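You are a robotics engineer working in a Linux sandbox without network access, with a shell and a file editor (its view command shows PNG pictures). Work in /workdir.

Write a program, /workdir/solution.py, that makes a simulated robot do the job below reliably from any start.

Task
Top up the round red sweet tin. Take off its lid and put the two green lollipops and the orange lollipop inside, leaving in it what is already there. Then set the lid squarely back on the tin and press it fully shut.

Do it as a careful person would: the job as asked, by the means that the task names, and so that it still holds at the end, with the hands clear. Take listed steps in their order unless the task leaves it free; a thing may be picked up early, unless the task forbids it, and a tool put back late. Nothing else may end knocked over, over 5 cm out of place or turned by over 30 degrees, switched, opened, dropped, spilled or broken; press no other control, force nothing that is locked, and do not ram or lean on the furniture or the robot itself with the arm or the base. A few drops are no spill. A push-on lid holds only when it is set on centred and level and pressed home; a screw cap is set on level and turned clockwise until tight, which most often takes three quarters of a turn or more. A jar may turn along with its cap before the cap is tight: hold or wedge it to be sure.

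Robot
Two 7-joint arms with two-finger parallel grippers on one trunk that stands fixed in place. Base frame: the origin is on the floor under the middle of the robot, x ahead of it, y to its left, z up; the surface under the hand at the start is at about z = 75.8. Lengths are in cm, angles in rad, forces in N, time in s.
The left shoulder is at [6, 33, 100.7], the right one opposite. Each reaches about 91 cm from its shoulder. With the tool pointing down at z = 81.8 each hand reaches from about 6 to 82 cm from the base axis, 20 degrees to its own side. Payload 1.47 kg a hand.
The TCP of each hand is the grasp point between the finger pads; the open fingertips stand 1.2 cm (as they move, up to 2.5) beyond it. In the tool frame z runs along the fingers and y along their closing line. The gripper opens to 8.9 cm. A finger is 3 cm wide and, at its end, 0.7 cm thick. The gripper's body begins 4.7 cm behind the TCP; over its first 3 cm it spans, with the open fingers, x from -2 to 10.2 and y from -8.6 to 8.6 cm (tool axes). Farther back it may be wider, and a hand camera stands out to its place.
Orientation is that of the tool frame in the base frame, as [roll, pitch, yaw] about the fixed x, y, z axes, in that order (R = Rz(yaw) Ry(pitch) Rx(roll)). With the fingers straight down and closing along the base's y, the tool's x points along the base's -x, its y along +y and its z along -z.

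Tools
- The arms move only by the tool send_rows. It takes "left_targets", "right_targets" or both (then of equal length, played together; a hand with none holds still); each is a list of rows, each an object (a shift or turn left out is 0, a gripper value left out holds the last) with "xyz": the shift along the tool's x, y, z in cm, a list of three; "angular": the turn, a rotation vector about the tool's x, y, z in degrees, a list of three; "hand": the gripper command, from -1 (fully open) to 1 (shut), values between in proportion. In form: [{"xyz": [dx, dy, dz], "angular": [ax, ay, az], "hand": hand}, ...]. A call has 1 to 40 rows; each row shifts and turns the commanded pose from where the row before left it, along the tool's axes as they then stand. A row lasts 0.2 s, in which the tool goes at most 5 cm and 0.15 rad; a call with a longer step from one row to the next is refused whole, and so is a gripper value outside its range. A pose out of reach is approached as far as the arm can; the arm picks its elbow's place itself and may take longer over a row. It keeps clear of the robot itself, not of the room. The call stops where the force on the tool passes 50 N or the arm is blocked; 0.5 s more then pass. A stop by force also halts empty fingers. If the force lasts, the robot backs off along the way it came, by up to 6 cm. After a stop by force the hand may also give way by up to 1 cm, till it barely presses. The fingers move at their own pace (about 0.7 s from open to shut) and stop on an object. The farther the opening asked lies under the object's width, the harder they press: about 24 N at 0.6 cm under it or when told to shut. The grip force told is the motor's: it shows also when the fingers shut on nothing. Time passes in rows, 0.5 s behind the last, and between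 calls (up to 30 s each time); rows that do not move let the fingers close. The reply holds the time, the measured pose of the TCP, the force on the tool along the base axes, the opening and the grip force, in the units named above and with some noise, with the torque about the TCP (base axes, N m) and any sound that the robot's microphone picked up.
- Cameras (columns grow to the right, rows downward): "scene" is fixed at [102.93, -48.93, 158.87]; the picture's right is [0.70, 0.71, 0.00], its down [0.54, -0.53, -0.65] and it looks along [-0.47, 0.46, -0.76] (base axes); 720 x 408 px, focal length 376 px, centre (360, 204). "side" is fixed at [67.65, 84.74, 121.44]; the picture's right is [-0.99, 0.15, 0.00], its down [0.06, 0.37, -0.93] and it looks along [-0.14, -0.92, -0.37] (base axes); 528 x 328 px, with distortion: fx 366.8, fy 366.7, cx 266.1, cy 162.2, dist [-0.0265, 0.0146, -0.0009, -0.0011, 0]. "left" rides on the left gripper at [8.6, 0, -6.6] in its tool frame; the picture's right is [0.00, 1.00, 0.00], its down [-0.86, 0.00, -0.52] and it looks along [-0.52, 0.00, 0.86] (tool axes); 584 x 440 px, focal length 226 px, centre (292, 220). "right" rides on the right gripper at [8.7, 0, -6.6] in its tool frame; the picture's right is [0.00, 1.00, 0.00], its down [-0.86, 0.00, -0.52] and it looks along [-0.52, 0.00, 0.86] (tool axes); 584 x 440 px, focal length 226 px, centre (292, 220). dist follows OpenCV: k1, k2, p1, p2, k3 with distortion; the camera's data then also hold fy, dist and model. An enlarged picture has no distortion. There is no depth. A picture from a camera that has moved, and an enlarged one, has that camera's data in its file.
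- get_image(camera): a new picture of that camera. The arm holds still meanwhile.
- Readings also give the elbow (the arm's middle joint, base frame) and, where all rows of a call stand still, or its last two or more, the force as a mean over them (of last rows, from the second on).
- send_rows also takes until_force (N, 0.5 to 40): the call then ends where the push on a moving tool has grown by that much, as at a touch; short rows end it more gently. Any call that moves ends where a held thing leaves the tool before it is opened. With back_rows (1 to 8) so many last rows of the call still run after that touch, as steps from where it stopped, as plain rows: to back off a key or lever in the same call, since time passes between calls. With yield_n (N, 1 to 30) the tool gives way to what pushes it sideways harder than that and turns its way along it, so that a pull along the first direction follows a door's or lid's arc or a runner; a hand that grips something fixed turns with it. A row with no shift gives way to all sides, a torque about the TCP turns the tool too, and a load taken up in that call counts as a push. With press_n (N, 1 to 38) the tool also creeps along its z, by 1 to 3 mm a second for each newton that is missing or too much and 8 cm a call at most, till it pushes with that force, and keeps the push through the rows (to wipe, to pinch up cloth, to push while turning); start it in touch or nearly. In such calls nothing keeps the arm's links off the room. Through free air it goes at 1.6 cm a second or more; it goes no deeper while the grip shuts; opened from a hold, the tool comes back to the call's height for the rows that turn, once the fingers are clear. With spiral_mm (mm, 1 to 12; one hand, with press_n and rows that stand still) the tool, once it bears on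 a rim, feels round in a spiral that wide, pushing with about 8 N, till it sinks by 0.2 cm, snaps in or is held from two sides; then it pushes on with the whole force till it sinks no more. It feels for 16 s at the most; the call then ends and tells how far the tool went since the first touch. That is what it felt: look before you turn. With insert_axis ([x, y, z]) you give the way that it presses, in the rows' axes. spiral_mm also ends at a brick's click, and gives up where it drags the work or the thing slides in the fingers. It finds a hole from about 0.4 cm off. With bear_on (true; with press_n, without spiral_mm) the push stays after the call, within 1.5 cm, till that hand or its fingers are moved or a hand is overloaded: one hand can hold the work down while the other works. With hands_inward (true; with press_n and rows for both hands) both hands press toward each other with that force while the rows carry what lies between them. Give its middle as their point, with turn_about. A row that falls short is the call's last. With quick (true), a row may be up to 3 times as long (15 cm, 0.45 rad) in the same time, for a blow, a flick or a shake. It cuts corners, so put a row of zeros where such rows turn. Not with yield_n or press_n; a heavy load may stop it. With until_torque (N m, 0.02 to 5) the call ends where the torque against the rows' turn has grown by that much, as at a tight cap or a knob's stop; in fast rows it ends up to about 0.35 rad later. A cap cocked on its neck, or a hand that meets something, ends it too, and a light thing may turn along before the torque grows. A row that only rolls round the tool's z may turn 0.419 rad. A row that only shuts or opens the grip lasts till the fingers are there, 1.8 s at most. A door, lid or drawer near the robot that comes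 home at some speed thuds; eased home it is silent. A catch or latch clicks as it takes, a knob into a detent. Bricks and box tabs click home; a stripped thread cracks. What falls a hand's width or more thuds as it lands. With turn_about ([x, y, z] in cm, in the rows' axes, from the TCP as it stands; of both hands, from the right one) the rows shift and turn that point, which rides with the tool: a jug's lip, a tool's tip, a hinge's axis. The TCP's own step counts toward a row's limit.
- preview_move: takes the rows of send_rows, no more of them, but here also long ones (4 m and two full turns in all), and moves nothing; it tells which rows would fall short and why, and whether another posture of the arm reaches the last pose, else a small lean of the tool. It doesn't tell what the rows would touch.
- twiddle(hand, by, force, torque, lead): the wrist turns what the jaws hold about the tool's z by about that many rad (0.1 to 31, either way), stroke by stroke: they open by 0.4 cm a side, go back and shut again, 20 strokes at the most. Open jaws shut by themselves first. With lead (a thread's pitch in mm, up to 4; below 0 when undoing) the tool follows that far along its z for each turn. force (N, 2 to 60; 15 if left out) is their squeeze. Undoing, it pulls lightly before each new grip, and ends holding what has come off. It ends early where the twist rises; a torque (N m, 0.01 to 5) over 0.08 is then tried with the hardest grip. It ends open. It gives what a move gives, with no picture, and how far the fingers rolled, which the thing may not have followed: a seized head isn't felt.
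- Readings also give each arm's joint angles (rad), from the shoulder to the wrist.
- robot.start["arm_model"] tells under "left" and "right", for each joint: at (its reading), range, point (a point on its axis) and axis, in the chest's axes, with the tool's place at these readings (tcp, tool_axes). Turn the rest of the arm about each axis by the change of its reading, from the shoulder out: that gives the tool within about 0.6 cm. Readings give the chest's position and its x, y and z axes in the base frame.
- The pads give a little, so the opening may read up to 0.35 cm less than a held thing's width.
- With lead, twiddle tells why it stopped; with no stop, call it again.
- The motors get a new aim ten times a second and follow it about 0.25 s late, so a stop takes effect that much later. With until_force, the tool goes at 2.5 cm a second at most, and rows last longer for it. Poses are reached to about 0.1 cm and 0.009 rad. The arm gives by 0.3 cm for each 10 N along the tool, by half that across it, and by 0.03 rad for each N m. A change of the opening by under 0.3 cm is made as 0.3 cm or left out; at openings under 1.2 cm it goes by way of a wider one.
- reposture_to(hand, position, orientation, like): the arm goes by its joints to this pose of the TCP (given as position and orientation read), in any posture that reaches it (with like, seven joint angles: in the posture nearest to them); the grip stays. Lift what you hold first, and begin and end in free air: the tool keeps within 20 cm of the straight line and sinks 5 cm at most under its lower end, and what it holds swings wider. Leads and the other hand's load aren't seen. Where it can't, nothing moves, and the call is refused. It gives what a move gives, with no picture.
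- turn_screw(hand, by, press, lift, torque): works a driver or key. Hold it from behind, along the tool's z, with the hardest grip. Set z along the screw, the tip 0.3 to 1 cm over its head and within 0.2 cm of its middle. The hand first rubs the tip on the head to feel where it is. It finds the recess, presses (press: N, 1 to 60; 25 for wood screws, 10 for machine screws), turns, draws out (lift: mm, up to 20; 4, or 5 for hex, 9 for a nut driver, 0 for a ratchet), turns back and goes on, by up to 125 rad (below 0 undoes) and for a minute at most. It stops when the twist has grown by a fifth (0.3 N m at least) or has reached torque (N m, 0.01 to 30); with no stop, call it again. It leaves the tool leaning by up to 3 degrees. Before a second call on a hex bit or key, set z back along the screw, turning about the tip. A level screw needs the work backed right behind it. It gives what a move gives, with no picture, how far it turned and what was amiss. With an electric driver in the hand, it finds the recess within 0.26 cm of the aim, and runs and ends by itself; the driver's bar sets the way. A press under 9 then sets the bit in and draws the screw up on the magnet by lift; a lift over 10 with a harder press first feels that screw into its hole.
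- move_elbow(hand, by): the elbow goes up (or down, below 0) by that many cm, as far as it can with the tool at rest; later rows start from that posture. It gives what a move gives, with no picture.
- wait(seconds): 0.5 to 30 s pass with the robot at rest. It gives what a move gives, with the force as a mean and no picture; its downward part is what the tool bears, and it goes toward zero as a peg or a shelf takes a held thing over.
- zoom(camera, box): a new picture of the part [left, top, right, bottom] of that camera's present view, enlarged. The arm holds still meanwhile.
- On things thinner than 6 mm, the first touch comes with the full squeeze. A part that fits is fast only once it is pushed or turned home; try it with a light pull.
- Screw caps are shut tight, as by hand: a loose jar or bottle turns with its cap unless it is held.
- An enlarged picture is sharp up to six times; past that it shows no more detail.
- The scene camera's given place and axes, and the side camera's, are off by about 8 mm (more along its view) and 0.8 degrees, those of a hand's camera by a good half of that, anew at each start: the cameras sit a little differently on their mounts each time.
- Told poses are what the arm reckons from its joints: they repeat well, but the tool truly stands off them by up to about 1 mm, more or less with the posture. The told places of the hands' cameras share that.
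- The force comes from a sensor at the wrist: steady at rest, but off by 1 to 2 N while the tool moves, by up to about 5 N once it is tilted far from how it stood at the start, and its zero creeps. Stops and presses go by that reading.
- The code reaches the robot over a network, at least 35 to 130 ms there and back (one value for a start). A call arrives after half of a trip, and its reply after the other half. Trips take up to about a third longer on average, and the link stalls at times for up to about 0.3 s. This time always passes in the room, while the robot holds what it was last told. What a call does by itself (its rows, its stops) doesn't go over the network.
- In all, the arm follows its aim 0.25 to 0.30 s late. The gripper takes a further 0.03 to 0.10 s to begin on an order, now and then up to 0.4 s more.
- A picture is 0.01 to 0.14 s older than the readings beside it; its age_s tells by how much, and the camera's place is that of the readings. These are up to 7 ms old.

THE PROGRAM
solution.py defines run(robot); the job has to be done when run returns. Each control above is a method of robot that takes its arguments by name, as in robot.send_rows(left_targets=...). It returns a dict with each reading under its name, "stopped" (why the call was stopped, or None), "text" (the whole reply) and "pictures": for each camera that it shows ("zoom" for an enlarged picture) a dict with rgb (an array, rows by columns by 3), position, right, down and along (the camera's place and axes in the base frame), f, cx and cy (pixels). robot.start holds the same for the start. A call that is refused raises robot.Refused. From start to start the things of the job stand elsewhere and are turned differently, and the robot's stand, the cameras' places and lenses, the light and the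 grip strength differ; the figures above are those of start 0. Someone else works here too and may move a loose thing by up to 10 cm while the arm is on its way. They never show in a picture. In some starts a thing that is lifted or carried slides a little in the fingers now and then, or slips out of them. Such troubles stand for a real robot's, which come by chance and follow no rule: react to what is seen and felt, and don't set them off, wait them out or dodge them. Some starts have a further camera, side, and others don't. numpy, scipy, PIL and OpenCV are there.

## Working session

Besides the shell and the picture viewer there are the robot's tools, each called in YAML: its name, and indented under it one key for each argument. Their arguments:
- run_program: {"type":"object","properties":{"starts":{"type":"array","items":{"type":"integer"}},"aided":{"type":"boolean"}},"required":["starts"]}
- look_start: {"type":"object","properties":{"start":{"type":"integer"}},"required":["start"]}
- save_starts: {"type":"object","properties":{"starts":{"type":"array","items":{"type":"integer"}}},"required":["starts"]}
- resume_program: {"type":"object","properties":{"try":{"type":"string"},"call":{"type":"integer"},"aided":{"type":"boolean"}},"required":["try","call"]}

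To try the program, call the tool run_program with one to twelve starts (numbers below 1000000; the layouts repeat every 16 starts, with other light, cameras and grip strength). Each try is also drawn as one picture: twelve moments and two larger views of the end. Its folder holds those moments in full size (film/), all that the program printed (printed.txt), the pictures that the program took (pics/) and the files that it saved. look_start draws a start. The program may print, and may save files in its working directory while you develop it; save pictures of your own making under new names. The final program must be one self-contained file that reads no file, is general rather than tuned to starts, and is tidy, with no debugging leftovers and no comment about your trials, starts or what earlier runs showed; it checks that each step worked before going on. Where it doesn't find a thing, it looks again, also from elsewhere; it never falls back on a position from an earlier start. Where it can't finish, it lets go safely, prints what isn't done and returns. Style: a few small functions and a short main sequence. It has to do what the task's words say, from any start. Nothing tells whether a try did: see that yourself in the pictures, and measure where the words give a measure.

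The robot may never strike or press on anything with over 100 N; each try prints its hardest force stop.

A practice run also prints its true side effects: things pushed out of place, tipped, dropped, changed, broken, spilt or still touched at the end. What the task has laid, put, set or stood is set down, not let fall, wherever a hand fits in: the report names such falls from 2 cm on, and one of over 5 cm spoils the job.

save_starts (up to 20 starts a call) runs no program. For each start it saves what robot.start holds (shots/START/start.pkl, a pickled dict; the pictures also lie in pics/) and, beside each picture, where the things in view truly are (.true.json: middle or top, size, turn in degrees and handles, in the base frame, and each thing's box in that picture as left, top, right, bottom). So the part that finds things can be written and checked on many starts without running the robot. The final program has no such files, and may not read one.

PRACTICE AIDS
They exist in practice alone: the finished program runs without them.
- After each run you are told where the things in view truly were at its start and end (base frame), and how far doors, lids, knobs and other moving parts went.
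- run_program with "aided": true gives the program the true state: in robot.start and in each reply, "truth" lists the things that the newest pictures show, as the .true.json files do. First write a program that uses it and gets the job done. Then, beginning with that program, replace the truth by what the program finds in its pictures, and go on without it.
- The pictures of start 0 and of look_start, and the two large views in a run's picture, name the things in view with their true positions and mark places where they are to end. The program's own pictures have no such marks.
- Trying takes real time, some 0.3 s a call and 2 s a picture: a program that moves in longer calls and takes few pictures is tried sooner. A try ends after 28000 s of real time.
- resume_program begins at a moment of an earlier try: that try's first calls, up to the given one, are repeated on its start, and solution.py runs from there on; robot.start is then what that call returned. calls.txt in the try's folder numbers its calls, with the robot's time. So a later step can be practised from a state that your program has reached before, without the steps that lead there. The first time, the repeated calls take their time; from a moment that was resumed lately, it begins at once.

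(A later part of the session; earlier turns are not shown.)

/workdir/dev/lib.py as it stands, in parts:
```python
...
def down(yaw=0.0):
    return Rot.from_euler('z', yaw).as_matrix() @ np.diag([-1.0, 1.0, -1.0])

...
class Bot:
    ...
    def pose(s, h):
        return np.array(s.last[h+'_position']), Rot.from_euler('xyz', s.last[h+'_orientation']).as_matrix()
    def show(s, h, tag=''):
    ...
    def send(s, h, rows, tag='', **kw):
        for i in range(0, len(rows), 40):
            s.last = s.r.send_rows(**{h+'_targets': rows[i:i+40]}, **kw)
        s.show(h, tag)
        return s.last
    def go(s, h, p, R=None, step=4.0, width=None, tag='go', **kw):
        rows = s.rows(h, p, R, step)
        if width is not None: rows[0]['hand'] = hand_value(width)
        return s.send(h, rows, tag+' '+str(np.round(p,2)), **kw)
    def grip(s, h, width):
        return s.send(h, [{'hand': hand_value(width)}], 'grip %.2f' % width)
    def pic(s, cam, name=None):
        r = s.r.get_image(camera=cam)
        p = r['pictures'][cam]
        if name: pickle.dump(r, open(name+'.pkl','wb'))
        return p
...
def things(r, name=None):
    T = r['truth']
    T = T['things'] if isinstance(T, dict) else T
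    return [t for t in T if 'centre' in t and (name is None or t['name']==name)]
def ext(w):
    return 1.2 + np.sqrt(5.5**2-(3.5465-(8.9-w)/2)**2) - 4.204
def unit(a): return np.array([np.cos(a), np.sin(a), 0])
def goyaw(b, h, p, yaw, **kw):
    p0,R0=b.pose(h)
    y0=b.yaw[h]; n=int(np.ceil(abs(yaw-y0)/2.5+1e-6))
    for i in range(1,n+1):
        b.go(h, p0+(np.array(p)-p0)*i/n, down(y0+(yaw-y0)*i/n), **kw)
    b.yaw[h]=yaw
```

run_program:
  starts: [0]
  aided: true

```text
start 0: the program ran to its end; ended at 108 s after 34 calls; force stops 0; side effects: none; picture: runs/005_start0/film.png
truly, at the start (base frame, cm): sweet tin middle [63.0, -5.0, 80.0], turned -90.0 degrees; lollipop middle [60.1, 31.2, 76.4], turned 169.0 degrees; lollipop middle [77.9, 24.7, 76.4], turned 154.0 degrees; lollipop middle [73.8, -32.1, 76.4], turned -22.0 degrees; lid middle [63.0, -5.0, 84.8], turned -90.0 degrees
truly, at the end (base frame, cm): sweet tin middle [63.0, -5.0, 80.0], turned -90.0 degrees; lollipop middle [60.1, 31.2, 76.4], turned 169.0 degrees; lollipop middle [77.9, 24.7, 76.4], turned 154.0 degrees; lollipop middle [73.8, -32.1, 76.4], turned -22.0 degrees; lid middle [63.0, -5.0, 84.8], turned -90.0 degrees
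-0.1, 0.5, -0.3] w 8.89 q [-0.3, 0.2, 0.6, 2.1, -0.1, 0.8, 0.2]  
rel0.7 [45. 45. 85.] | [44.91, 45.0, 84.98] F [0.1, -0.2, 0.1] w 8.89 q [-0.6, -0.0, 0.3, 2.4, 0.0, 0.7, -2.5]  
rel3.1 [62.  2. 90.] | [62.09, 2.0, 89.72] F [-0.5, 0.5, 0.3] w 8.89 q [0.2, 0.7, 0.4, 1.3, -0.3, 1.2, 0.2]  
rel3.1 [ 45.  33. 105.] | [45.02, 33.06, 105.01] F [0.0, -0.1, 0.0] w 8.89 q [-0.2, -0.3, 0.2, 2.1, 0.1, 1.3, -0.1]  
rep | [44.98, -32.97, 104.96] F [0.1, 0.0, -0.1] w 8.89 q [0.0, -0.3, -0.0, 2.1, -0.0, 1.3, 0.0]  
rel3.1 [63.  0. 95.] | [62.96, -0.01, 94.96] F [0.3, -0.2, 0.3] w 8.89 q [0.4, 0.7, 0.2, 1.1, -0.2, 1.4, 0.1]  
rel1.2 [63.  0. 88.] | [62.93, -0.04, 87.96] F [0.1, -0.4, 0.3] w 8.89 q [0.6, 0.7, -0.1, 1.2, 0.1, 1.2, 1.9]  
rel5.0 [ 49.46 -10.52  87.98] | [49.52, -10.49, 88.01] F [0.1, 0.1, 0.3] w 8.89 q [0.3, 0.2, 0.1, 2.1, -0.0, 0.9, 0.1]  
rel5.0 [ 36. -21.  88.] | [35.84, -20.91, 87.9] F [0.1, -0.1, -0.1] w 8.89 q [0.4, -0.4, 0.0, 2.7, 0.0, 0.8, -1.9]  
rel5.0 [ 36.  -21.   81.5] | [36.02, -21.05, 81.6] F [0.2, -0.1, 0.3] w 8.89 q [0.4, -0.2, 0.0, 2.8, 0.0, 0.6, -1.9]  
rel2.0 [ 49.51 -10.52  88.3 ] | [49.53, -10.47, 88.31] F [0.1, 0.5, 0.0] w 8.89 q [0.4, 0.2, 0.1, 2.1, -0.0, 0.9, -0.3]  
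rel2.0 [63.  0. 95.] | [62.92, 0.1, 95.03] F [0.3, -0.2, 0.0] w 8.89 q [0.6, 0.7, -0.1, 1.1, 0.0, 1.4, 1.1]  
rel4.5 [ 75. -30.  85.] | [75.04, -30.0, 84.9] F [0.0, -0.2, -0.1] w 8.89 q [-0.1, 0.9, 0.2, 1.0, -0.2, 1.2, -1.3]  
rel3.1 [ 45. -33. 105.] | [45.02, -32.82, 104.88] F [-0.2, 0.1, 0.2] w 8.89 q [-0.1, -0.3, 0.1, 2.1, 0.0, 1.3, -0.0]  
rel5.5 [ 52.51 -12.41  97.44] | [52.4, -12.43, 97.53] F [-0.1, 0.1, 0.0] w 8.89 q [0.2, 0.1, 0.3, 1.9, -0.0, 1.2, -1.1]  
rel5.5 [60.  8. 90.] | [60.03, 8.13, 90.13] F [0.1, 0.0, 0.0] w 8.89 q [0.4, 0.9, 0.5, 1.0, -0.4, 1.3, -2.2]  
rel0.7 [55.02 -9.58 88.42] | [54.88, -9.5, 88.41] F [0.0, -0.2, -0.2] w 8.89 q [0.3, 0.3, 0.2, 1.9, -0.1, 0.9, -0.6]  
rel0.7 [ 50.01 -27.29  86.71] | [49.98, -27.29, 86.73] F [-0.1, 0.0, -0.2] w 8.89 q [0.2, 0.1, -0.1, 2.3, 0.0, 0.8, 0.9]  
rel0.7 [ 45. -45.  85.] | [45.04, -45.06, 85.03] F [0.1, 0.2, 0.0] w 8.89 q [-0.0, -0.0, -0.3, 2.4, -0.0, 0.7, 2.4]  
rel3.1 [ 53.52 -23.53  87.52] | [53.56, -23.63, 87.5] F [0.0, -0.2, 0.2] w 8.89 q [0.2, 0.2, -0.0, 2.1, -0.0, 0.9, 1.3]  
rel3.1 [62. -2. 90.] | [61.9, -1.9, 90.0] F [0.4, -0.3, -0.2] w 8.89 q [0.3, 0.7, 0.3, 1.3, -0.2, 1.2, 0.1]  
rel3.1 [ 45. -33. 105.] | [44.96, -32.83, 104.87] F [0.0, -0.1, -0.2] w 8.89 q [-0.1, -0.3, 0.1, 2.1, 0.0, 1.3, -0.0]
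```

```bash
cd /workdir; cat >> dev/lib.py <<'EOF'
SH={'left':np.array([6,33,100.7]),'right':np.array([6,-33,100.7])}
def hd(h,p): return np.arctan2(p[1]-SH[h][1],p[0]-SH[h][0])
def repose(b):
    b.yaw={}
    for h,sg in (('left',1),('right',-1)):
        b.last=b.r.reposture_to(hand=h,position=[45,sg*33,105],orientation=Rot.from_matrix(down(np.pi)).as_euler('xyz').tolist(),like=[0,0,0,1.6,0,1.6,0])
        b.yaw[h]=np.pi
def tr(b,cam,*names):
    r=b.r.get_image(camera=cam)
    return [(t['name'],t['centre'],t['yaw'],t['tilt']) for t in things(r) if t['name'] in names]
EOF
cat > dev/e5.py <<'EOF'
def run(robot):
    b = Bot(robot); repose(b); h='right'
    show=b.show; b.show=lambda *a:None
    tin = np.array(things(robot.start,'sweet tin')[0]['centre'])
    R=down(np.pi+hd(h,tin))
    b.go(h,[tin[0],tin[1],94],R,width=5)
    for off in ([0,0],[0.12,0],[0,0.25],[-0.4,0],[0,-0.6]):
        t=tr(b,'scene','lid','sweet tin'); print(t)
        c=[x for x in t if x[0]=='lid'][0][1]
        b.go(h,[c[0],c[1],c[2]+3.2],R,step=2); b.go(h,[c[0],c[1],c[2]+3.2],R)
        b.grip(h,0); show(h,'grip')
        p,_=b.pose(h)
        b.go(h,[p[0],p[1],91],R,step=0.5); show(h,'lift')
        q=[p[0]+off[0],p[1]+off[1]]
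        b.go(h,q+[90],R);b.go(h,q+[90],R); show(h,'over %s'%off)
        b.go(h,q+[87],R,step=0.2,until_force=4); show(h,'touch')
        print('   ',tr(b,'scene','lid','sweet tin'))
        for n in (6,12,20,30):
            b.send(h,[{}]*4,press_n=n); show(h,'press %d'%n)
        b.grip(h,5); show(h,'open')
        p,_=b.pose(h)
        b.go(h,[p[0],p[1],92],R)
    print(tr(b,'scene','lid','sweet tin'))
EOF
cat dev/lib.py dev/e5.py > solution.py
```

```text
(no output)
```

run_program:
  starts: [0]
  aided: true

```text
start 0: the program ran to its end; ended at 101 s after 79 calls; force stops 0; side effects: none; picture: runs/006_start0/film.png
truly, at the start (base frame, cm): sweet tin middle [63.0, -5.0, 80.0], turned -90.0 degrees; lollipop middle [60.1, 31.2, 76.4], turned 169.0 degrees; lollipop middle [77.9, 24.7, 76.4], turned 154.0 degrees; lollipop middle [73.8, -32.1, 76.4], turned -22.0 degrees; lid middle [63.0, -5.0, 84.8], turned -90.0 degrees
truly, at the end (base frame, cm): sweet tin middle [63.3, -4.6, 80.0], turned -89.0 degrees; lollipop middle [60.1, 31.2, 76.4], turned 169.0 degrees; lollipop middle [77.9, 24.7, 76.4], turned 154.0 degrees; lollipop middle [73.8, -32.1, 76.4], turned -22.0 degrees; lid middle [63.5, -4.9, 85.4], turned -90.0 degrees; wrapper scrap middle [100.0, 3.4, 76.0], its own corners [[99.3, 4.4, 76.0], [99.5, 2.2, 76.0], [100.6, 2.3, 76.0], [100.5, 4.5, 76.0]], 100% lying open; lollipop middle [101.3, -13.7, 77.6], turned 97.0 degrees; part-filled clear bag middle [104.0, -12.7, 78.2]
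in', [63.3, -4.8, 80.0], -90.0, 0), ('lid', [63.3, -4.8, 84.8], -91.0, 0)]
grip | [63.3, -4.8, 88.11] F [0.4, 0.3, 0.4] w 2.13   
lift | [63.3, -4.78, 91.0] F [0.1, -0.1, -1.2] w 2.13   ['heard: pop']
over [0, 0.25] | [63.35, -4.56, 89.98] F [0.3, 0.1, -1.1] w 2.13   
touch | [63.39, -4.66, 88.28] F [-0.3, -1.0, -0.1] w 2.13  stopped in row 11 (right hand): the force on the tool change 
    [('sweet tin', [63.3, -4.8, 80.0], -90.0, 0), ('lid', [63.4, -4.7, 85.0], -90.0, 1)]
press 6 | [63.41, -4.62, 88.15] F [-0.6, -2.3, 3.7] w 2.13   
press 12 | [63.44, -4.59, 88.06] F [-3.5, -3.6, 9.5] w 2.13   ['heard: snap']
press 20 | [63.48, -4.56, 88.05] F [-5.8, -4.5, 18.4] w 2.13   
press 30 | [63.61, -4.51, 87.78] F [-8.9, -6.2, 27.3] w 2.13   
open | [63.71, -4.48, 87.68] F [0.3, -0.2, 0.1] w 4.99   
[('sweet tin', [63.5, -4.6, 80.0], -90.0, 0), ('lid', [63.5, -4.6, 84.7], -90.0, 0)]
grip | [63.54, -4.59, 87.88] F [0.0, 0.9, 0.0] w 2.13   
lift | [63.55, -4.68, 91.14] F [0.3, -0.1, -1.2] w 2.13   ['heard: pop']
over [-0.4, 0] | [63.13, -4.57, 89.96] F [0.2, 0.1, -1.3] w 2.13   
touch | [63.17, -4.58, 89.19] F [0.1, 0.0, -1.0] w 2.13  stopped in row 6 (right hand): the force on the tool changed 
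    [('sweet tin', [63.5, -4.7, 80.0], -90.0, 0), ('lid', [63.2, -4.6, 86.1], -90.0, 3)]
press 6 | [63.25, -4.56, 88.26] F [2.4, -0.9, 2.2] w 2.13   
press 12 | [63.23, -4.58, 87.91] F [-0.7, -2.4, 9.6] w 2.13   ['heard: snap']
press 20 | [63.24, -4.57, 87.9] F [-5.6, -5.2, 19.5] w 2.13   
press 30 | [63.3, -4.58, 87.75] F [-6.9, -6.5, 28.0] w 2.13   
open | [63.25, -4.6, 87.75] F [0.1, 0.0, 0.0] w 4.99   
[('sweet tin', [63.2, -4.6, 80.0], -90.0, 0), ('lid', [63.2, -4.6, 84.8], -90.0, 0)]
grip | [63.2, -4.6, 87.96] F [-0.8, -0.7, 0.4] w 2.13   
lift | [63.16, -4.63, 91.04] F [0.3, -0.1, -1.1] w 2.13   ['heard: pop']
over [0, -0.6] | [63.21, -5.22, 89.95] F [0.0, -0.2, -1.1] w 2.13   
touch | [63.29, -5.19, 89.3] F [-0.2, 0.1, 0.0] w 2.13  stopped in row 6 (right hand): the force on the tool changed 
    [('sweet tin', [63.3, -4.6, 80.0], -90.0, 0), ('lid', [63.3, -5.2, 86.2], -90.0, 0)]
press 6 | [63.33, -5.19, 89.27] F [1.0, -0.4, 4.5] w 2.13   
press 12 | [63.41, -5.2, 88.63] F [0.2, -0.6, 6.1] w 2.08   
press 20 | [63.51, -5.05, 88.57] F [-2.2, -1.4, 18.8] w 2.08   
press 30 | [63.55, -5.01, 88.54] F [-4.8, -3.0, 28.9] w 2.08   
open | [63.52, -5.03, 88.55] F [0.1, 0.0, 0.0] w 4.99   
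[('sweet tin', [63.3, -4.6, 80.0], -89.0, 0), ('lid', [63.5, -4.9, 85.4], -90.0, 6)]
```

```bash
cd /workdir; cat runs/006_start0/printed.txt | cut -c1-220
```

```text
[('sweet tin', [63.0, -5.0, 80.0], -90.0, 0), ('lid', [63.0, -5.0, 84.8], -90.0, 0)]
grip | [62.97, -4.94, 88.02] F [0.3, 1.3, 0.0] w 2.13   
lift | [62.98, -5.0, 90.9] F [0.0, -0.2, -0.9] w 2.13   ['heard: pop']
over [0, 0] | [62.95, -4.94, 89.95] F [-0.1, 0.0, -1.0] w 2.13   
touch | [62.96, -4.96, 88.14] F [0.0, -0.1, 0.6] w 2.13  stopped in row 12 (right hand): the force on the tool change 
    [('sweet tin', [62.9, -5.0, 80.0], -90.0, 0), ('lid', [63.0, -5.0, 84.9], -90.0, 0)]
press 6 | [62.98, -4.95, 88.12] F [-1.2, -0.7, 4.5] w 2.13   
press 12 | [62.99, -4.93, 88.02] F [-4.9, -2.5, 10.9] w 2.13   ['heard: snap']
press 20 | [63.03, -4.91, 88.02] F [-7.7, -4.0, 18.2] w 2.13   
press 30 | [63.12, -4.87, 87.78] F [-9.2, -5.6, 27.2] w 2.13   
open | [63.1, -4.88, 87.78] F [0.1, -0.3, 0.2] w 4.99   
[('sweet tin', [63.0, -4.9, 80.0], -90.0, 0), ('lid', [63.0, -4.9, 84.8], -90.0, 0)]
grip | [63.02, -4.89, 87.92] F [-0.2, -0.4, 0.0] w 2.13   ['heard: pop']
lift | [62.99, -4.93, 91.08] F [0.0, 0.1, -1.2] w 2.13   
over [0.12, 0] | [63.16, -4.92, 89.93] F [0.2, 0.0, -1.0] w 2.13   
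touch | [63.11, -4.88, 87.98] F [-0.6, 0.0, -1.1] w 2.13  stopped in row 12 (right hand): the force on the tool change ['heard: snap']
    [('sweet tin', [63.1, -4.9, 80.0], -90.0, 0), ('lid', [63.1, -4.9, 84.8], -90.0, 0)]
press 6 | [63.12, -4.87, 87.98] F [-4.3, -2.0, 6.5] w 2.13   
press 12 | [63.15, -4.86, 87.98] F [-5.4, -2.8, 10.3] w 2.13   
press 20 | [63.21, -4.81, 87.96] F [-9.0, -4.5, 19.4] w 2.13   
press 30 | [63.34, -4.77, 87.76] F [-11.4, -5.7, 27.9] w 2.13   
open | [63.39, -4.74, 87.76] F [0.2, -0.1, -0.1] w 4.99   
[('sweet tin', [63.3, -4.8, 80.0], -90.0, 0), ('lid', [63.3, -4.8, 84.8], -91.0, 0)]
grip | [63.3, -4.8, 88.11] F [0.4, 0.3, 0.4] w 2.13   
lift | [63.3, -4.78, 91.0] F [0.1, -0.1, -1.2] w 2.13   ['heard: pop']
over [0, 0.25] | [63.35, -4.56, 89.98] F [0.3, 0.1, -1.1] w 2.13   
touch | [63.39, -4.66, 88.28] F [-0.3, -1.0, -0.1] w 2.13  stopped in row 11 (right hand): the force on the tool change 
    [('sweet tin', [63.3, -4.8, 80.0], -90.0, 0), ('lid', [63.4, -4.7, 85.0], -90.0, 1)]
press 6 | [63.41, -4.62, 88.15] F [-0.6, -2.3, 3.7] w 2.13   
press 12 | [63.44, -4.59, 88.06] F [-3.5, -3.6, 9.5] w 2.13   ['heard: snap']
press 20 | [63.48, -4.56, 88.05] F [-5.8, -4.5, 18.4] w 2.13   
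press 30 | [63.61, -4.51, 87.78] F [-8.9, -6.2, 27.3] w 2.13   
open | [63.71, -4.48, 87.68] F [0.3, -0.2, 0.1] w 4.99   
[('sweet tin', [63.5, -4.6, 80.0], -90.0, 0), ('lid', [63.5, -4.6, 84.7], -90.0, 0)]
grip | [63.54, -4.59, 87.88] F [0.0, 0.9, 0.0] w 2.13   
lift | [63.55, -4.68, 91.14] F [0.3, -0.1, -1.2] w 2.13   ['heard: pop']
over [-0.4, 0] | [63.13, -4.57, 89.96] F [0.2, 0.1, -1.3] w 2.13   
touch | [63.17, -4.58, 89.19] F [0.1, 0.0, -1.0] w 2.13  stopped in row 6 (right hand): the force on the tool changed 
    [('sweet tin', [63.5, -4.7, 80.0], -90.0, 0), ('lid', [63.2, -4.6, 86.1], -90.0, 3)]
press 6 | [63.25, -4.56, 88.26] F [2.4, -0.9, 2.2] w 2.13   
press 12 | [63.23, -4.58, 87.91] F [-0.7, -2.4, 9.6] w 2.13   ['heard: snap']
press 20 | [63.24, -4.57, 87.9] F [-5.6, -5.2, 19.5] w 2.13   
press 30 | [63.3, -4.58, 87.75] F [-6.9, -6.5, 28.0] w 2.13   
open | [63.25, -4.6, 87.75] F [0.1, 0.0, 0.0] w 4.99   
[('sweet tin', [63.2, -4.6, 80.0], -90.0, 0), ('lid', [63.2, -4.6, 84.8], -90.0, 0)]
grip | [63.2, -4.6, 87.96] F [-0.8, -0.7, 0.4] w 2.13   
lift | [63.16, -4.63, 91.04] F [0.3, -0.1, -1.1] w 2.13   ['heard: pop']
over [0, -0.6] | [63.21, -5.22, 89.95] F [0.0, -0.2, -1.1] w 2.13   
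touch | [63.29, -5.19, 89.3] F [-0.2, 0.1, 0.0] w 2.13  stopped in row 6 (right hand): the force on the tool changed 
    [('sweet tin', [63.3, -4.6, 80.0], -90.0, 0), ('lid', [63.3, -5.2, 86.2], -90.0, 0)]
press 6 | [63.33, -5.19, 89.27] F [1.0, -0.4, 4.5] w 2.13   
press 12 | [63.41, -5.2, 88.63] F [0.2, -0.6, 6.1] w 2.08   
press 20 | [63.51, -5.05, 88.57] F [-2.2, -1.4, 18.8] w 2.08   
press 30 | [63.55, -5.01, 88.54] F [-4.8, -3.0, 28.9] w 2.08   
open | [63.52, -5.03, 88.55] F [0.1, 0.0, 0.0] w 4.99   
[('sweet tin', [63.3, -4.6, 80.0], -89.0, 0), ('lid', [63.5, -4.9, 85.4], -90.0, 6)]
```

```bash
cd /workdir; cat > dev/e6.py <<'EOF'
def tool(yaw,t): return down(yaw)@Rot.from_euler('y',t).as_matrix()
def run(robot):
    b = Bot(robot); repose(b); h='left'
    def far():
        r=robot.get_image(camera='scene')
        L=max([t for t in things(r,'lollipop') if t['centre'][1]>0 and t['centre'][0]<85],key=lambda t:t['centre'][0]); print('   ',L['centre'],L['yaw'],L['tilt'])
        c=np.array(L['centre']); a=np.radians(L['yaw']); return c-2.2*unit(a),a
    for n,dist in ((2,3),(4,4),(7,3)):
        head,a=far()
        t=np.radians(22); y=hd(h,head)+np.pi; R=tool(y,t)
        low=R@np.array([-1.5,0,ext(0)])
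        top=head+[0,0,0.4]-low
        b.go(h,top+[0,0,8],R,width=0)
        b.go(h,top+[0,0,1],R)
        b.go(h,top-[0,0,1],R,step=0.2,until_force=2)
        p,_=b.pose(h); print('top expected',top)
        if n==4:
            rows=b.rows(h,p+dist*unit(y),R,step=0.5)
            b.send(h,rows,'dragpress',press_n=n)
        else:
            b.go(h,p+dist*unit(y)-[0,0,0.03*n],R,step=0.5)
        p,_=b.pose(h); b.go(h,p+[0,0,8],R)
    head,a=far()
    for t in (20,-20):
        head,a=far()
        y=hd(h,head)+((a-hd(h,head))%np.pi); y+= np.pi*(y-hd(h,head)<np.pi/2); t=np.radians(t); R=tool(y,t)
        low=R@np.array([-1.5*np.sign(t),0,ext(5.6)]); mid=R@np.array([-0.8*np.sign(t),0,ext(5.6)])
        g=np.array([head[0]-mid[0],head[1]-mid[1],76.1-low[2]])
        b.go(h,g+[0,0,8],R,width=7.4)
        b.go(h,g+[0,0,1],R)
        b.go(h,g-[0,0,2],R,step=0.2,until_force=2)
        b.go(h,g,R); b.grip(h,0)
        b.go(h,g+[0,0,10],R); far()
        b.go(h,g+[-5,0,10],R); far()
        b.go(h,g+[-5,0,1],R)
        b.go(h,g+[-5,0,-1],R,step=0.2,until_force=2); b.grip(h,6.6)
        b.go(h,g+[-5,0,10],R)
    far()
EOF
cat dev/lib.py dev/e6.py > solution.py
```

```text
(no output)
```

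run_program:
  starts: [2]
  aided: true

```text
start 2: the program ran to its end; ended at 71 s after 50 calls; force stops 0; side effects: none; picture: runs/007_start2/film.png
truly, at the start (base frame, cm): sweet tin middle [53.0, -10.0, 80.0], turned -90.0 degrees; lollipop middle [43.4, 27.4, 76.4], turned -122.0 degrees; lollipop middle [77.6, 9.2, 76.4], turned -118.0 degrees; lollipop middle [53.6, -45.1, 76.4], turned -106.0 degrees; lid middle [53.0, -10.0, 84.8], turned -90.0 degrees
truly, at the end (base frame, cm): sweet tin middle [53.0, -10.0, 80.0], turned -90.0 degrees; lollipop middle [43.4, 27.4, 76.4], turned -122.0 degrees; lollipop middle [60.4, 11.4, 76.4], turned -117.0 degrees; lollipop middle [53.6, -45.1, 76.4], turned -106.0 degrees; lid middle [53.0, -10.0, 84.8], turned -90.0 degrees; wrapper scrap middle [90.0, -1.6, 76.0], its own corners [[89.3, -0.6, 76.0], [89.5, -2.8, 76.0], [90.6, -2.7, 76.0], [90.5, -0.5, 76.0]], 100% lying open
5] F [0.0, 0.0, -0.5] w 0.0   
go [74.2  12.5  78.61] | [74.2, 12.46, 79.51] F [-0.3, 0.1, 0.3] w 0.0  stopped in row 9 (left hand): the force on the tool changed  
top expected [74.19611252 12.50324457 79.60688372]
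go [71.33 13.32 79.3 ] | [71.35, 13.32, 79.54] F [1.2, -0.8, 2.7] w 0.0   
go [71.35 13.32 87.54] | [71.36, 13.35, 87.32] F [0.2, 0.0, 0.0] w 0.0   
    [70.2, 11.5, 76.4] -117.0 0
    [70.2, 11.5, 76.4] -117.0 0
go [71.2  13.47 86.64] | [71.15, 13.54, 86.59] F [-0.4, 0.3, -0.1] w 7.41   
go [71.2  13.47 79.64] | [71.18, 13.41, 79.69] F [0.0, -0.2, -0.2] w 7.41   
go [71.2  13.47 76.64] | [71.28, 13.37, 78.06] F [-0.4, 0.0, 0.9] w 7.41  stopped in row 11 (left hand): the force on the tool changed 
go [71.2  13.47 78.64] | [71.08, 13.58, 78.54] F [-0.4, -0.1, -0.2] w 7.41   
grip 0.00 | [71.13, 13.52, 78.72] F [-0.4, 0.3, 2.4] w 5.61   
go [71.2  13.47 88.64] | [71.23, 13.48, 88.48] F [-0.5, -0.1, -0.1] w 5.61   
    [70.3, 11.4, 86.2] -117.0 1
go [66.2  13.47 88.64] | [66.23, 13.35, 88.75] F [-0.4, -0.1, -0.2] w 5.61   
    [65.3, 11.3, 86.4] -116.0 1
go [66.2  13.47 79.64] | [66.14, 13.58, 79.66] F [-0.3, -0.3, -0.3] w 5.61   
go [66.2  13.47 77.64] | [66.22, 13.46, 78.72] F [-0.4, -0.1, 0.3] w 5.61  stopped in row 8 (left hand): the force on the tool changed  
grip 6.60 | [66.22, 13.46, 78.71] F [-0.5, -0.2, 0.0] w 6.6   
go [66.2  13.47 88.64] | [66.16, 13.55, 88.6] F [0.3, -0.2, -0.5] w 6.6   
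    [65.3, 11.4, 76.4] -117.0 0
go [66.29 13.35 86.64] | [66.24, 13.34, 86.58] F [-0.2, 0.0, -0.1] w 7.41   
go [66.29 13.35 79.64] | [66.37, 13.32, 79.73] F [-0.2, 0.0, 0.2] w 7.41   
go [66.29 13.35 76.64] | [66.27, 13.45, 78.07] F [0.0, 0.1, 0.5] w 7.41  stopped in row 11 (left hand): the force on the tool changed 
go [66.29 13.35 78.64] | [66.24, 13.36, 78.61] F [-0.2, -0.1, -0.3] w 7.41   
grip 0.00 | [66.27, 13.36, 78.66] F [-0.3, -0.2, -0.3] w 5.61   
go [66.29 13.35 88.64] | [66.26, 13.32, 88.63] F [-0.2, 0.0, -0.3] w 5.61   
    [65.3, 11.3, 86.4] -117.0 1
go [61.29 13.35 88.64] | [61.33, 13.32, 88.66] F [-0.3, -0.1, -0.3] w 5.61   
    [60.4, 11.3, 86.4] -117.0 1
go [61.29 13.35 79.64] | [61.28, 13.36, 79.68] F [-0.1, -0.1, 0.1] w 5.61   
go [61.29 13.35 77.64] | [61.32, 13.35, 78.65] F [-0.3, 0.0, 0.0] w 5.61  stopped in row 8 (left hand): the force on the tool changed  
grip 6.60 | [61.33, 13.35, 78.65] F [-0.2, 0.0, -0.3] w 6.6   
go [61.29 13.35 88.64] | [61.17, 13.39, 88.66] F [-0.4, -0.1, -0.4] w 6.6   
    [60.4, 11.4, 76.4] -117.0 0
```

```bash
cd /workdir; cat runs/007_start2/printed.txt | cut -c1-150 | head -36
```

```text
    [77.6, 9.2, 76.4] -118.0 0
go [79.1  11.   87.61] | [79.19, 11.1, 87.88] F [-0.2, -0.1, 0.3] w 0.0   
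go [79.1  11.   80.61] | [79.04, 10.89, 80.36] F [-0.2, 0.1, 0.3] w 0.0   
go [79.1  11.   78.61] | [79.12, 10.97, 79.51] F [-0.2, 0.0, 0.2] w 0.0  stopped in row 8 (left hand): the force on the tool changed  
top expected [79.09606455 11.00308503 79.60688372]
go [76.25 11.83 79.45] | [76.22, 11.8, 79.5] F [0.8, -0.4, 1.8] w 0.0   
go [76.22 11.8  87.5 ] | [76.24, 11.87, 87.45] F [-0.1, -0.2, 0.0] w 0.0   
    [75.6, 9.8, 76.4] -118.0 0
go [77.1  11.6  87.61] | [77.04, 11.57, 87.57] F [-0.1, -0.1, 0.1] w 0.0   
go [77.1  11.6  80.61] | [77.1, 11.7, 80.6] F [-0.1, -0.1, 0.0] w 0.0   
go [77.1  11.6  78.61] | [77.15, 11.6, 79.52] F [0.0, 0.2, 0.5] w 0.0  stopped in row 8 (left hand): the force on the tool changed  
top expected [77.09606117 11.60307383 79.60688372]
dragpress | [73.99, 12.56, 79.5] F [3.1, -1.1, 7.1] w 0.0   
go [73.99 12.56 87.5 ] | [73.69, 12.73, 86.73] F [-0.2, 0.2, -0.3] w 0.0   
    [72.7, 10.7, 76.4] -118.0 0
go [74.2  12.5  87.61] | [74.25, 12.45, 87.61] F [0.3, -0.4, -0.1] w 0.0   
go [74.2  12.5  80.61] | [74.18, 12.55, 80.65] F [0.0, 0.0, -0.5] w 0.0   
go [74.2  12.5  78.61] | [74.2, 12.46, 79.51] F [-0.3, 0.1, 0.3] w 0.0  stopped in row 9 (left hand): the force on the tool changed  
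top expected [74.19611252 12.50324457 79.60688372]
go [71.33 13.32 79.3 ] | [71.35, 13.32, 79.54] F [1.2, -0.8, 2.7] w 0.0   
go [71.35 13.32 87.54] | [71.36, 13.35, 87.32] F [0.2, 0.0, 0.0] w 0.0   
    [70.2, 11.5, 76.4] -117.0 0
    [70.2, 11.5, 76.4] -117.0 0
go [71.2  13.47 86.64] | [71.15, 13.54, 86.59] F [-0.4, 0.3, -0.1] w 7.41   
go [71.2  13.47 79.64] | [71.18, 13.41, 79.69] F [0.0, -0.2, -0.2] w 7.41   
go [71.2  13.47 76.64] | [71.28, 13.37, 78.06] F [-0.4, 0.0, 0.9] w 7.41  stopped in row 11 (left hand): the force on the tool changed 
go [71.2  13.47 78.64] | [71.08, 13.58, 78.54] F [-0.4, -0.1, -0.2] w 7.41   
grip 0.00 | [71.13, 13.52, 78.72] F [-0.4, 0.3, 2.4] w 5.61   
go [71.2  13.47 88.64] | [71.23, 13.48, 88.48] F [-0.5, -0.1, -0.1] w 5.61   
    [70.3, 11.4, 86.2] -117.0 1
go [66.2  13.47 88.64] | [66.23, 13.35, 88.75] F [-0.4, -0.1, -0.2] w 5.61   
    [65.3, 11.3, 86.4] -116.0 1
go [66.2  13.47 79.64] | [66.14, 13.58, 79.66] F [-0.3, -0.3, -0.3] w 5.61   
go [66.2  13.47 77.64] | [66.22, 13.46, 78.72] F [-0.4, -0.1, 0.3] w 5.61  stopped in row 8 (left hand): the force on the tool changed  
grip 6.60 | [66.22, 13.46, 78.71] F [-0.5, -0.2, 0.0] w 6.6   
go [66.2  13.47 88.64] | [66.16, 13.55, 88.6] F [0.3, -0.2, -0.5] w 6.6   
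```

```bash
cd /workdir; cat > dev/e7.py <<'EOF'
def tool(yaw,t): return down(yaw)@Rot.from_euler('y',t).as_matrix()
def run(robot):
    b = Bot(robot); b.show=lambda *a:None; repose(b); D={'truth0':things(robot.start)}
    tin = np.array(things(robot.start,'sweet tin')[0]['centre'])
    def snap(h,name,pt=None,half=9):
        r=robot.get_image(camera=h); c=r['pictures'][h]; D[name]=dict(pic=c,pose=b.pose(h) if 0 else (np.array(r[h+'_position']),np.array(r[h+'_orientation'])),truth=things(r),hand=h)
        if pt is not None:
            d=np.array(pt)-c['position']; z=d@c['along']; u=c['cx']+c['f']*d@c['right']/z; v=c['cy']+c['f']*d@c['down']/z; s=c['f']*half/z
            r=robot.zoom(camera=h,box=[int(max(0,u-s)),int(max(0,v-s)),int(min(584,u+s)),int(min(440,v+s))])
            D[name]['zoom']=r['pictures']['zoom']
    for h,sg in (('left',1),('right',-1)):
        for i,(p,rel) in enumerate((([56,sg*27,101],np.pi),([60,sg*25,94],np.pi-1.4),([54,sg*30,96],np.pi+1.4))):
            goyaw(b,h,p,hd(h,p)+rel); snap(h,f'cal{h}{i}')
        for k,L in enumerate(things(robot.start,'lollipop')):
            c=np.array(L['centre'])
            if (c[1]>0)!=(h=='left'): continue
            y=hd(h,c); p=c-unit(y)*max(4,np.hypot(*(c-SH[h])[:2])-68); p[2]=92
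            goyaw(b,h,p,y+np.pi); snap(h,f'lol{k}',c,10)
        goyaw(b,h,[45,sg*33,105],np.pi)
    h='left' if tin[1]>0 else 'right'
    y=hd(h,tin)+np.pi; R=down(y); t=tin*[1,1,0]
    b.go(h,t+4*unit(y)+[0,0,96],R); snap(h,'closed',t+[0,0,85],10)
    b.go(h,t+[0,0,91],R,width=5); snap(h,'closed2')
    b.go(h,t+[0,0,88],R,step=2); b.grip(h,0); snap(h,'gripped')
    b.go(h,t+[0,0,90.6],R,step=.5); snap(h,'hover')
    s=t+[-4,19 if h=='left' else -19,0]
    ok=all(np.hypot(*(np.array(L['centre'])-s)[:2])>12 for L in things(robot.start,'lollipop'))
    if not ok: s=t+[5,-18 if h=='left' else 18,0] if tin[0]<60 else t+[-16,0,0]
    b.go(h,s+[0,0,90.6],R); snap(h,'carried')
    b.go(h,s+[0,0,83],R); b.go(h,s+[0,0,80.5],R,step=.3,until_force=3); b.grip(h,5)
    b.go(h,s+[0,0,92],R); snap(h,'lidtable')
    D['scene_open']=dict(pic=robot.get_image(camera='scene')['pictures']['scene'])
    b.go(h,t+4*unit(y)+[0,0,94],R,width=8.9); snap(h,'open',t+[0,0,84],10)
    b.go(h,t+[0,0,89],R,width=5.6); snap(h,'open2')
    pickle.dump(D,open('data.pkl','wb'))
EOF
cat dev/lib.py dev/e7.py > solution.py
```

```text
(no output)
```

run_program:
  starts: [101,103,106,109]
  aided: true

```text
start 101: the program crashed; ended at 9 s after 4 calls; force stops 0; side effects: none; picture: runs/008_start101/film.png
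truly, at the start (base frame, cm): sweet tin middle [58.0, 0.0, 80.0], turned -90.0 degrees; lollipop middle [45.8, 6.7, 76.4], turned -85.0 degrees; lollipop middle [68.8, 21.7, 76.4], turned -93.0 degrees; lollipop middle [63.5, -32.7, 76.4], turned -20.0 degrees; lid middle [58.0, 0.0, 84.8], turned -90.0 degrees
truly, at the end (base frame, cm): sweet tin middle [58.0, 0.0, 80.0], turned -90.0 degrees; lollipop middle [45.8, 6.7, 76.4], turned -85.0 degrees; lollipop middle [68.8, 21.7, 76.4], turned -93.0 degrees; lollipop middle [63.5, -32.7, 76.4], turned -20.0 degrees; lid middle [58.0, 0.0, 84.8], turned -90.0 degrees; lollipop gift pack middle [42.2, -70.8, 90.0], turned -5.0 degrees; lollipop gift pack middle [69.2, -66.0, 98.0], turned 10.0 degrees; lollipop gift pack middle [42.2, -70.5, 86.0], turned -180.0 degrees; lollipop gift pack middle [69.2, -66.5, 94.0], turned 178.0 degrees; lollipop gift pack middle [42.2, -70.1, 82.0], turned -10.0 degrees; lollipop gift pack middle [69.2, -67.4, 90.0], turned 5.0 degrees
Traceback (most recent call last):
  File "solution.py", line 89, in run
    goyaw(b,h,p,hd(h,p)+rel); snap(h,f'cal{h}{i}')
                              ~~~~^^^^^^^^^^^^^^^^
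  File "solution.py", line 82, in snap
    r=robot.get_image(camera=h); c=r['pictures'][h]; D[name]=dict(pic=c,pose=b.pose(h) if 0 else (np.array(r[h+'_position']),np.array(r[h+'_orientation'])),truth=things(r),hand=h)
                                                                                                           ~^^^^^^^^^^^^^^^
KeyError: 'left_position'

start 103: the program crashed; ended at 9 s after 4 calls; force stops 0; side effects: none; picture: runs/008_start103/film.png
truly, at the start (base frame, cm): sweet tin middle [58.0, 5.0, 80.0], turned -90.0 degrees; lollipop middle [41.5, 15.4, 76.4], turned -176.0 degrees; lollipop middle [71.3, 28.1, 76.4], turned 156.0 degrees; lollipop middle [47.1, -23.4, 76.4], turned -48.0 degrees; lid middle [58.0, 5.0, 84.8], turned -90.0 degrees
truly, at the end (base frame, cm): sweet tin middle [58.0, 5.0, 80.0], turned -90.0 degrees; lollipop middle [41.5, 15.4, 76.4], turned -176.0 degrees; lollipop middle [71.3, 28.1, 76.4], turned 156.0 degrees; lollipop middle [47.1, -23.4, 76.4], turned -48.0 degrees; lid middle [58.0, 5.0, 84.8], turned -90.0 degrees; lollipop gift pack middle [42.2, -65.8, 90.0], turned -5.0 degrees; lollipop gift pack middle [69.2, -61.0, 98.0], turned 10.0 degrees; lollipop gift pack middle [42.2, -65.5, 86.0], turned -180.0 degrees; lollipop gift pack middle [69.2, -61.5, 94.0], turned 178.0 degrees; lollipop gift pack middle [42.2, -65.1, 82.0], turned -10.0 degrees; lollipop gift pack middle [69.2, -62.4, 90.0], turned 5.0 degrees; lollipop gift pack middle [42.2, -65.0, 78.0], turned 180.0 degrees; lollipop gift pack middle [69.2, -62.7, 86.0], turned -170.0 degrees; lollipop gift pack middle [68.4, -62.8, 82.0], turned 170.0 degrees
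Traceback (most recent call last):
  File "solution.py", line 89, in run
    goyaw(b,h,p,hd(h,p)+rel); snap(h,f'cal{h}{i}')
                              ~~~~^^^^^^^^^^^^^^^^
  File "solution.py", line 82, in snap
    r=robot.get_image(camera=h); c=r['pictures'][h]; D[name]=dict(pic=c,pose=b.pose(h) if 0 else (np.array(r[h+'_position']),np.array(r[h+'_orientation'])),truth=things(r),hand=h)
                                                                                                           ~^^^^^^^^^^^^^^^
KeyError: 'left_position'

start 106: the program crashed; ended at 9 s after 4 calls; force stops 0; side effects: none; picture: runs/008_start106/film.png
truly, at the start (base frame, cm): sweet tin middle [63.0, -5.0, 80.0], turned -90.0 degrees; lollipop middle [63.9, 11.8, 76.4], turned 30.0 degrees; lollipop middle [79.4, 23.7, 76.4], turned -166.0 degrees; lollipop middle [49.1, -4.7, 76.4], turned -62.0 degrees; lollipop gift pack middle [47.2, -75.8, 90.0], turned -5.0 degrees; lollipop gift pack middle [47.2, -75.5, 86.0], turned 180.0 degrees; lollipop gift pack middle [47.2, -75.1, 82.0], turned -10.0 degrees; lollipop gift pack middle [47.2, -75.0, 78.0], turned 180.0 degrees; lollipop gift pack middle [74.2, -71.0, 98.0], turned 10.0 degrees; lollipop gift pack middle [74.2, -71.5, 94.0], turned 178.0 degrees; lollipop gift pack middle [74.2, -72.4, 90.0], turned 5.0 degrees; lollipop gift pack middle [74.2, -72.7, 86.0], turned -170.0 degrees; lollipop gift pack middle [73.4, -72.8, 82.0], turned 170.0 degrees; lollipop gift pack middle [72.8, -73.9, 78.0], turned 180.0 degrees
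truly, at the end (base frame, cm): sweet tin middle [63.0, -5.0, 80.0], turned -90.0 degrees; lollipop middle [63.9, 11.8, 76.4], turned 30.0 degrees; lollipop middle [79.4, 23.7, 76.4], turned -166.0 degrees; lollipop middle [49.1, -4.7, 76.4], turned -62.0 degrees; lid middle [63.0, -5.0, 84.8], turned -90.0 degrees
Traceback (most recent call last):
  File "solution.py", line 89, in run
    goyaw(b,h,p,hd(h,p)+rel); snap(h,f'cal{h}{i}')
                              ~~~~^^^^^^^^^^^^^^^^
  File "solution.py", line 82, in snap
    r=robot.get_image(camera=h); c=r['pictures'][h]; D[name]=dict(pic=c,pose=b.pose(h) if 0 else (np.array(r[h+'_position']),np.array(r[h+'_orientation'])),truth=things(r),hand=h)
                                                                                                           ~^^^^^^^^^^^^^^^
KeyError: 'left_position'

start 109: the program crashed; ended at 9 s after 4 calls; force stops 0; side effects: none; picture: runs/008_start109/film.png
truly, at the start (base frame, cm): sweet tin middle [63.0, -5.0, 80.0], turned -90.0 degrees; lollipop middle [75.5, 29.3, 76.4], turned 42.0 degrees; lollipop middle [80.4, 15.4, 76.4], turned 108.0 degrees; lollipop middle [48.5, -38.6, 76.4], turned 45.0 degrees; lid middle [63.0, -5.0, 84.8], turned -90.0 degrees
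truly, at the end (base frame, cm): sweet tin middle [63.0, -5.0, 80.0], turned -90.0 degrees; lollipop middle [75.5, 29.3, 76.4], turned 42.0 degrees; lollipop middle [80.4, 15.4, 76.4], turned 108.0 degrees; lollipop middle [48.5, -38.6, 76.4], turned 45.0 degrees; lid middle [63.0, -5.0, 84.8], turned -90.0 degrees
Traceback (most recent call last):
  File "solution.py", line 89, in run
    goyaw(b,h,p,hd(h,p)+rel); snap(h,f'cal{h}{i}')
                              ~~~~^^^^^^^^^^^^^^^^
  File "solution.py", line 82, in snap
    r=robot.get_image(camera=h); c=r['pictures'][h]; D[name]=dict(pic=c,pose=b.pose(h) if 0 else (np.array(r[h+'_position']),np.array(r[h+'_orientation'])),truth=things(r),hand=h)
                                                                                                           ~^^^^^^^^^^^^^^^
KeyError: 'left_position'
```

save_starts:
  starts: [200,201,202,203,204,205,206,207,208,209,210,211,212,213,214,215,216,217,218,219]

```text
shots/200: start.pkl, pics/000_scene.true.json, pics/000_right.true.json, pics/000_left.true.json, pics/000_side.true.json
shots/201: start.pkl, pics/000_scene.true.json, pics/000_right.true.json, pics/000_left.true.json, pics/000_side.true.json
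shots/202: start.pkl, pics/000_scene.true.json, pics/000_right.true.json, pics/000_left.true.json, pics/000_side.true.json
shots/203: start.pkl, pics/000_scene.true.json, pics/000_right.true.json, pics/000_left.true.json, pics/000_side.true.json
shots/204: start.pkl, pics/000_scene.true.json, pics/000_right.true.json, pics/000_left.true.json, pics/000_side.true.json
shots/205: start.pkl, pics/000_scene.true.json, pics/000_right.true.json, pics/000_left.true.json, pics/000_side.true.json
shots/206: start.pkl, pics/000_scene.true.json, pics/000_right.true.json, pics/000_left.true.json, pics/000_side.true.json
shots/207: start.pkl, pics/000_scene.true.json, pics/000_right.true.json, pics/000_left.true.json, pics/000_side.true.json
shots/208: start.pkl, pics/000_scene.true.json, pics/000_right.true.json, pics/000_left.true.json, pics/000_side.true.json
shots/209: start.pkl, pics/000_scene.true.json, pics/000_right.true.json, pics/000_left.true.json, pics/000_side.true.json
shots/210: start.pkl, pics/000_scene.true.json, pics/000_right.true.json, pics/000_left.true.json, pics/000_side.true.json
shots/211: start.pkl, pics/000_scene.true.json, pics/000_right.true.json, pics/000_left.true.json, pics/000_side.true.json
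shots/212: start.pkl, pics/000_scene.true.json, pics/000_right.true.json, pics/000_left.true.json, pics/000_side.true.json
shots/213: start.pkl, pics/000_scene.true.json, pics/000_right.true.json, pics/000_left.true.json, pics/000_side.true.json
shots/214: start.pkl, pics/000_scene.true.json, pics/000_right.true.json, pics/000_left.true.json, pics/000_side.true.json
shots/215: start.pkl, pics/000_scene.true.json, pics/000_right.true.json, pics/000_left.true.json, pics/000_side.true.json
shots/216: start.pkl, pics/000_scene.true.json, pics/000_right.true.json, pics/000_left.true.json, pics/000_side.true.json
shots/217: start.pkl, pics/000_scene.true.json, pics/000_right.true.json, pics/000_left.true.json, pics/000_side.true.json
shots/218: start.pkl, pics/000_scene.true.json, pics/000_right.true.json, pics/000_left.true.json, pics/000_side.true.json
shots/219: start.pkl, pics/000_scene.true.json, pics/000_right.true.json, pics/000_left.true.json, pics/000_side.true.json
```

```bash
cd /workdir; sed -i "s/pose=b.pose(h) if 0 else (np.array(r\[h+'_position'\]),np.array(r\[h+'_orientation'\]))/pose=b.pose(h)/" dev/e7.py; sed -i "s/for k,L in enumerate(things(robot.start,'lollipop')):/for k,L in enumerate(things(robot.start,'lollipop')[:3]):/" dev/e7.py; cat dev/lib.py dev/e7.py > solution.py
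```

```text
(no output)
```

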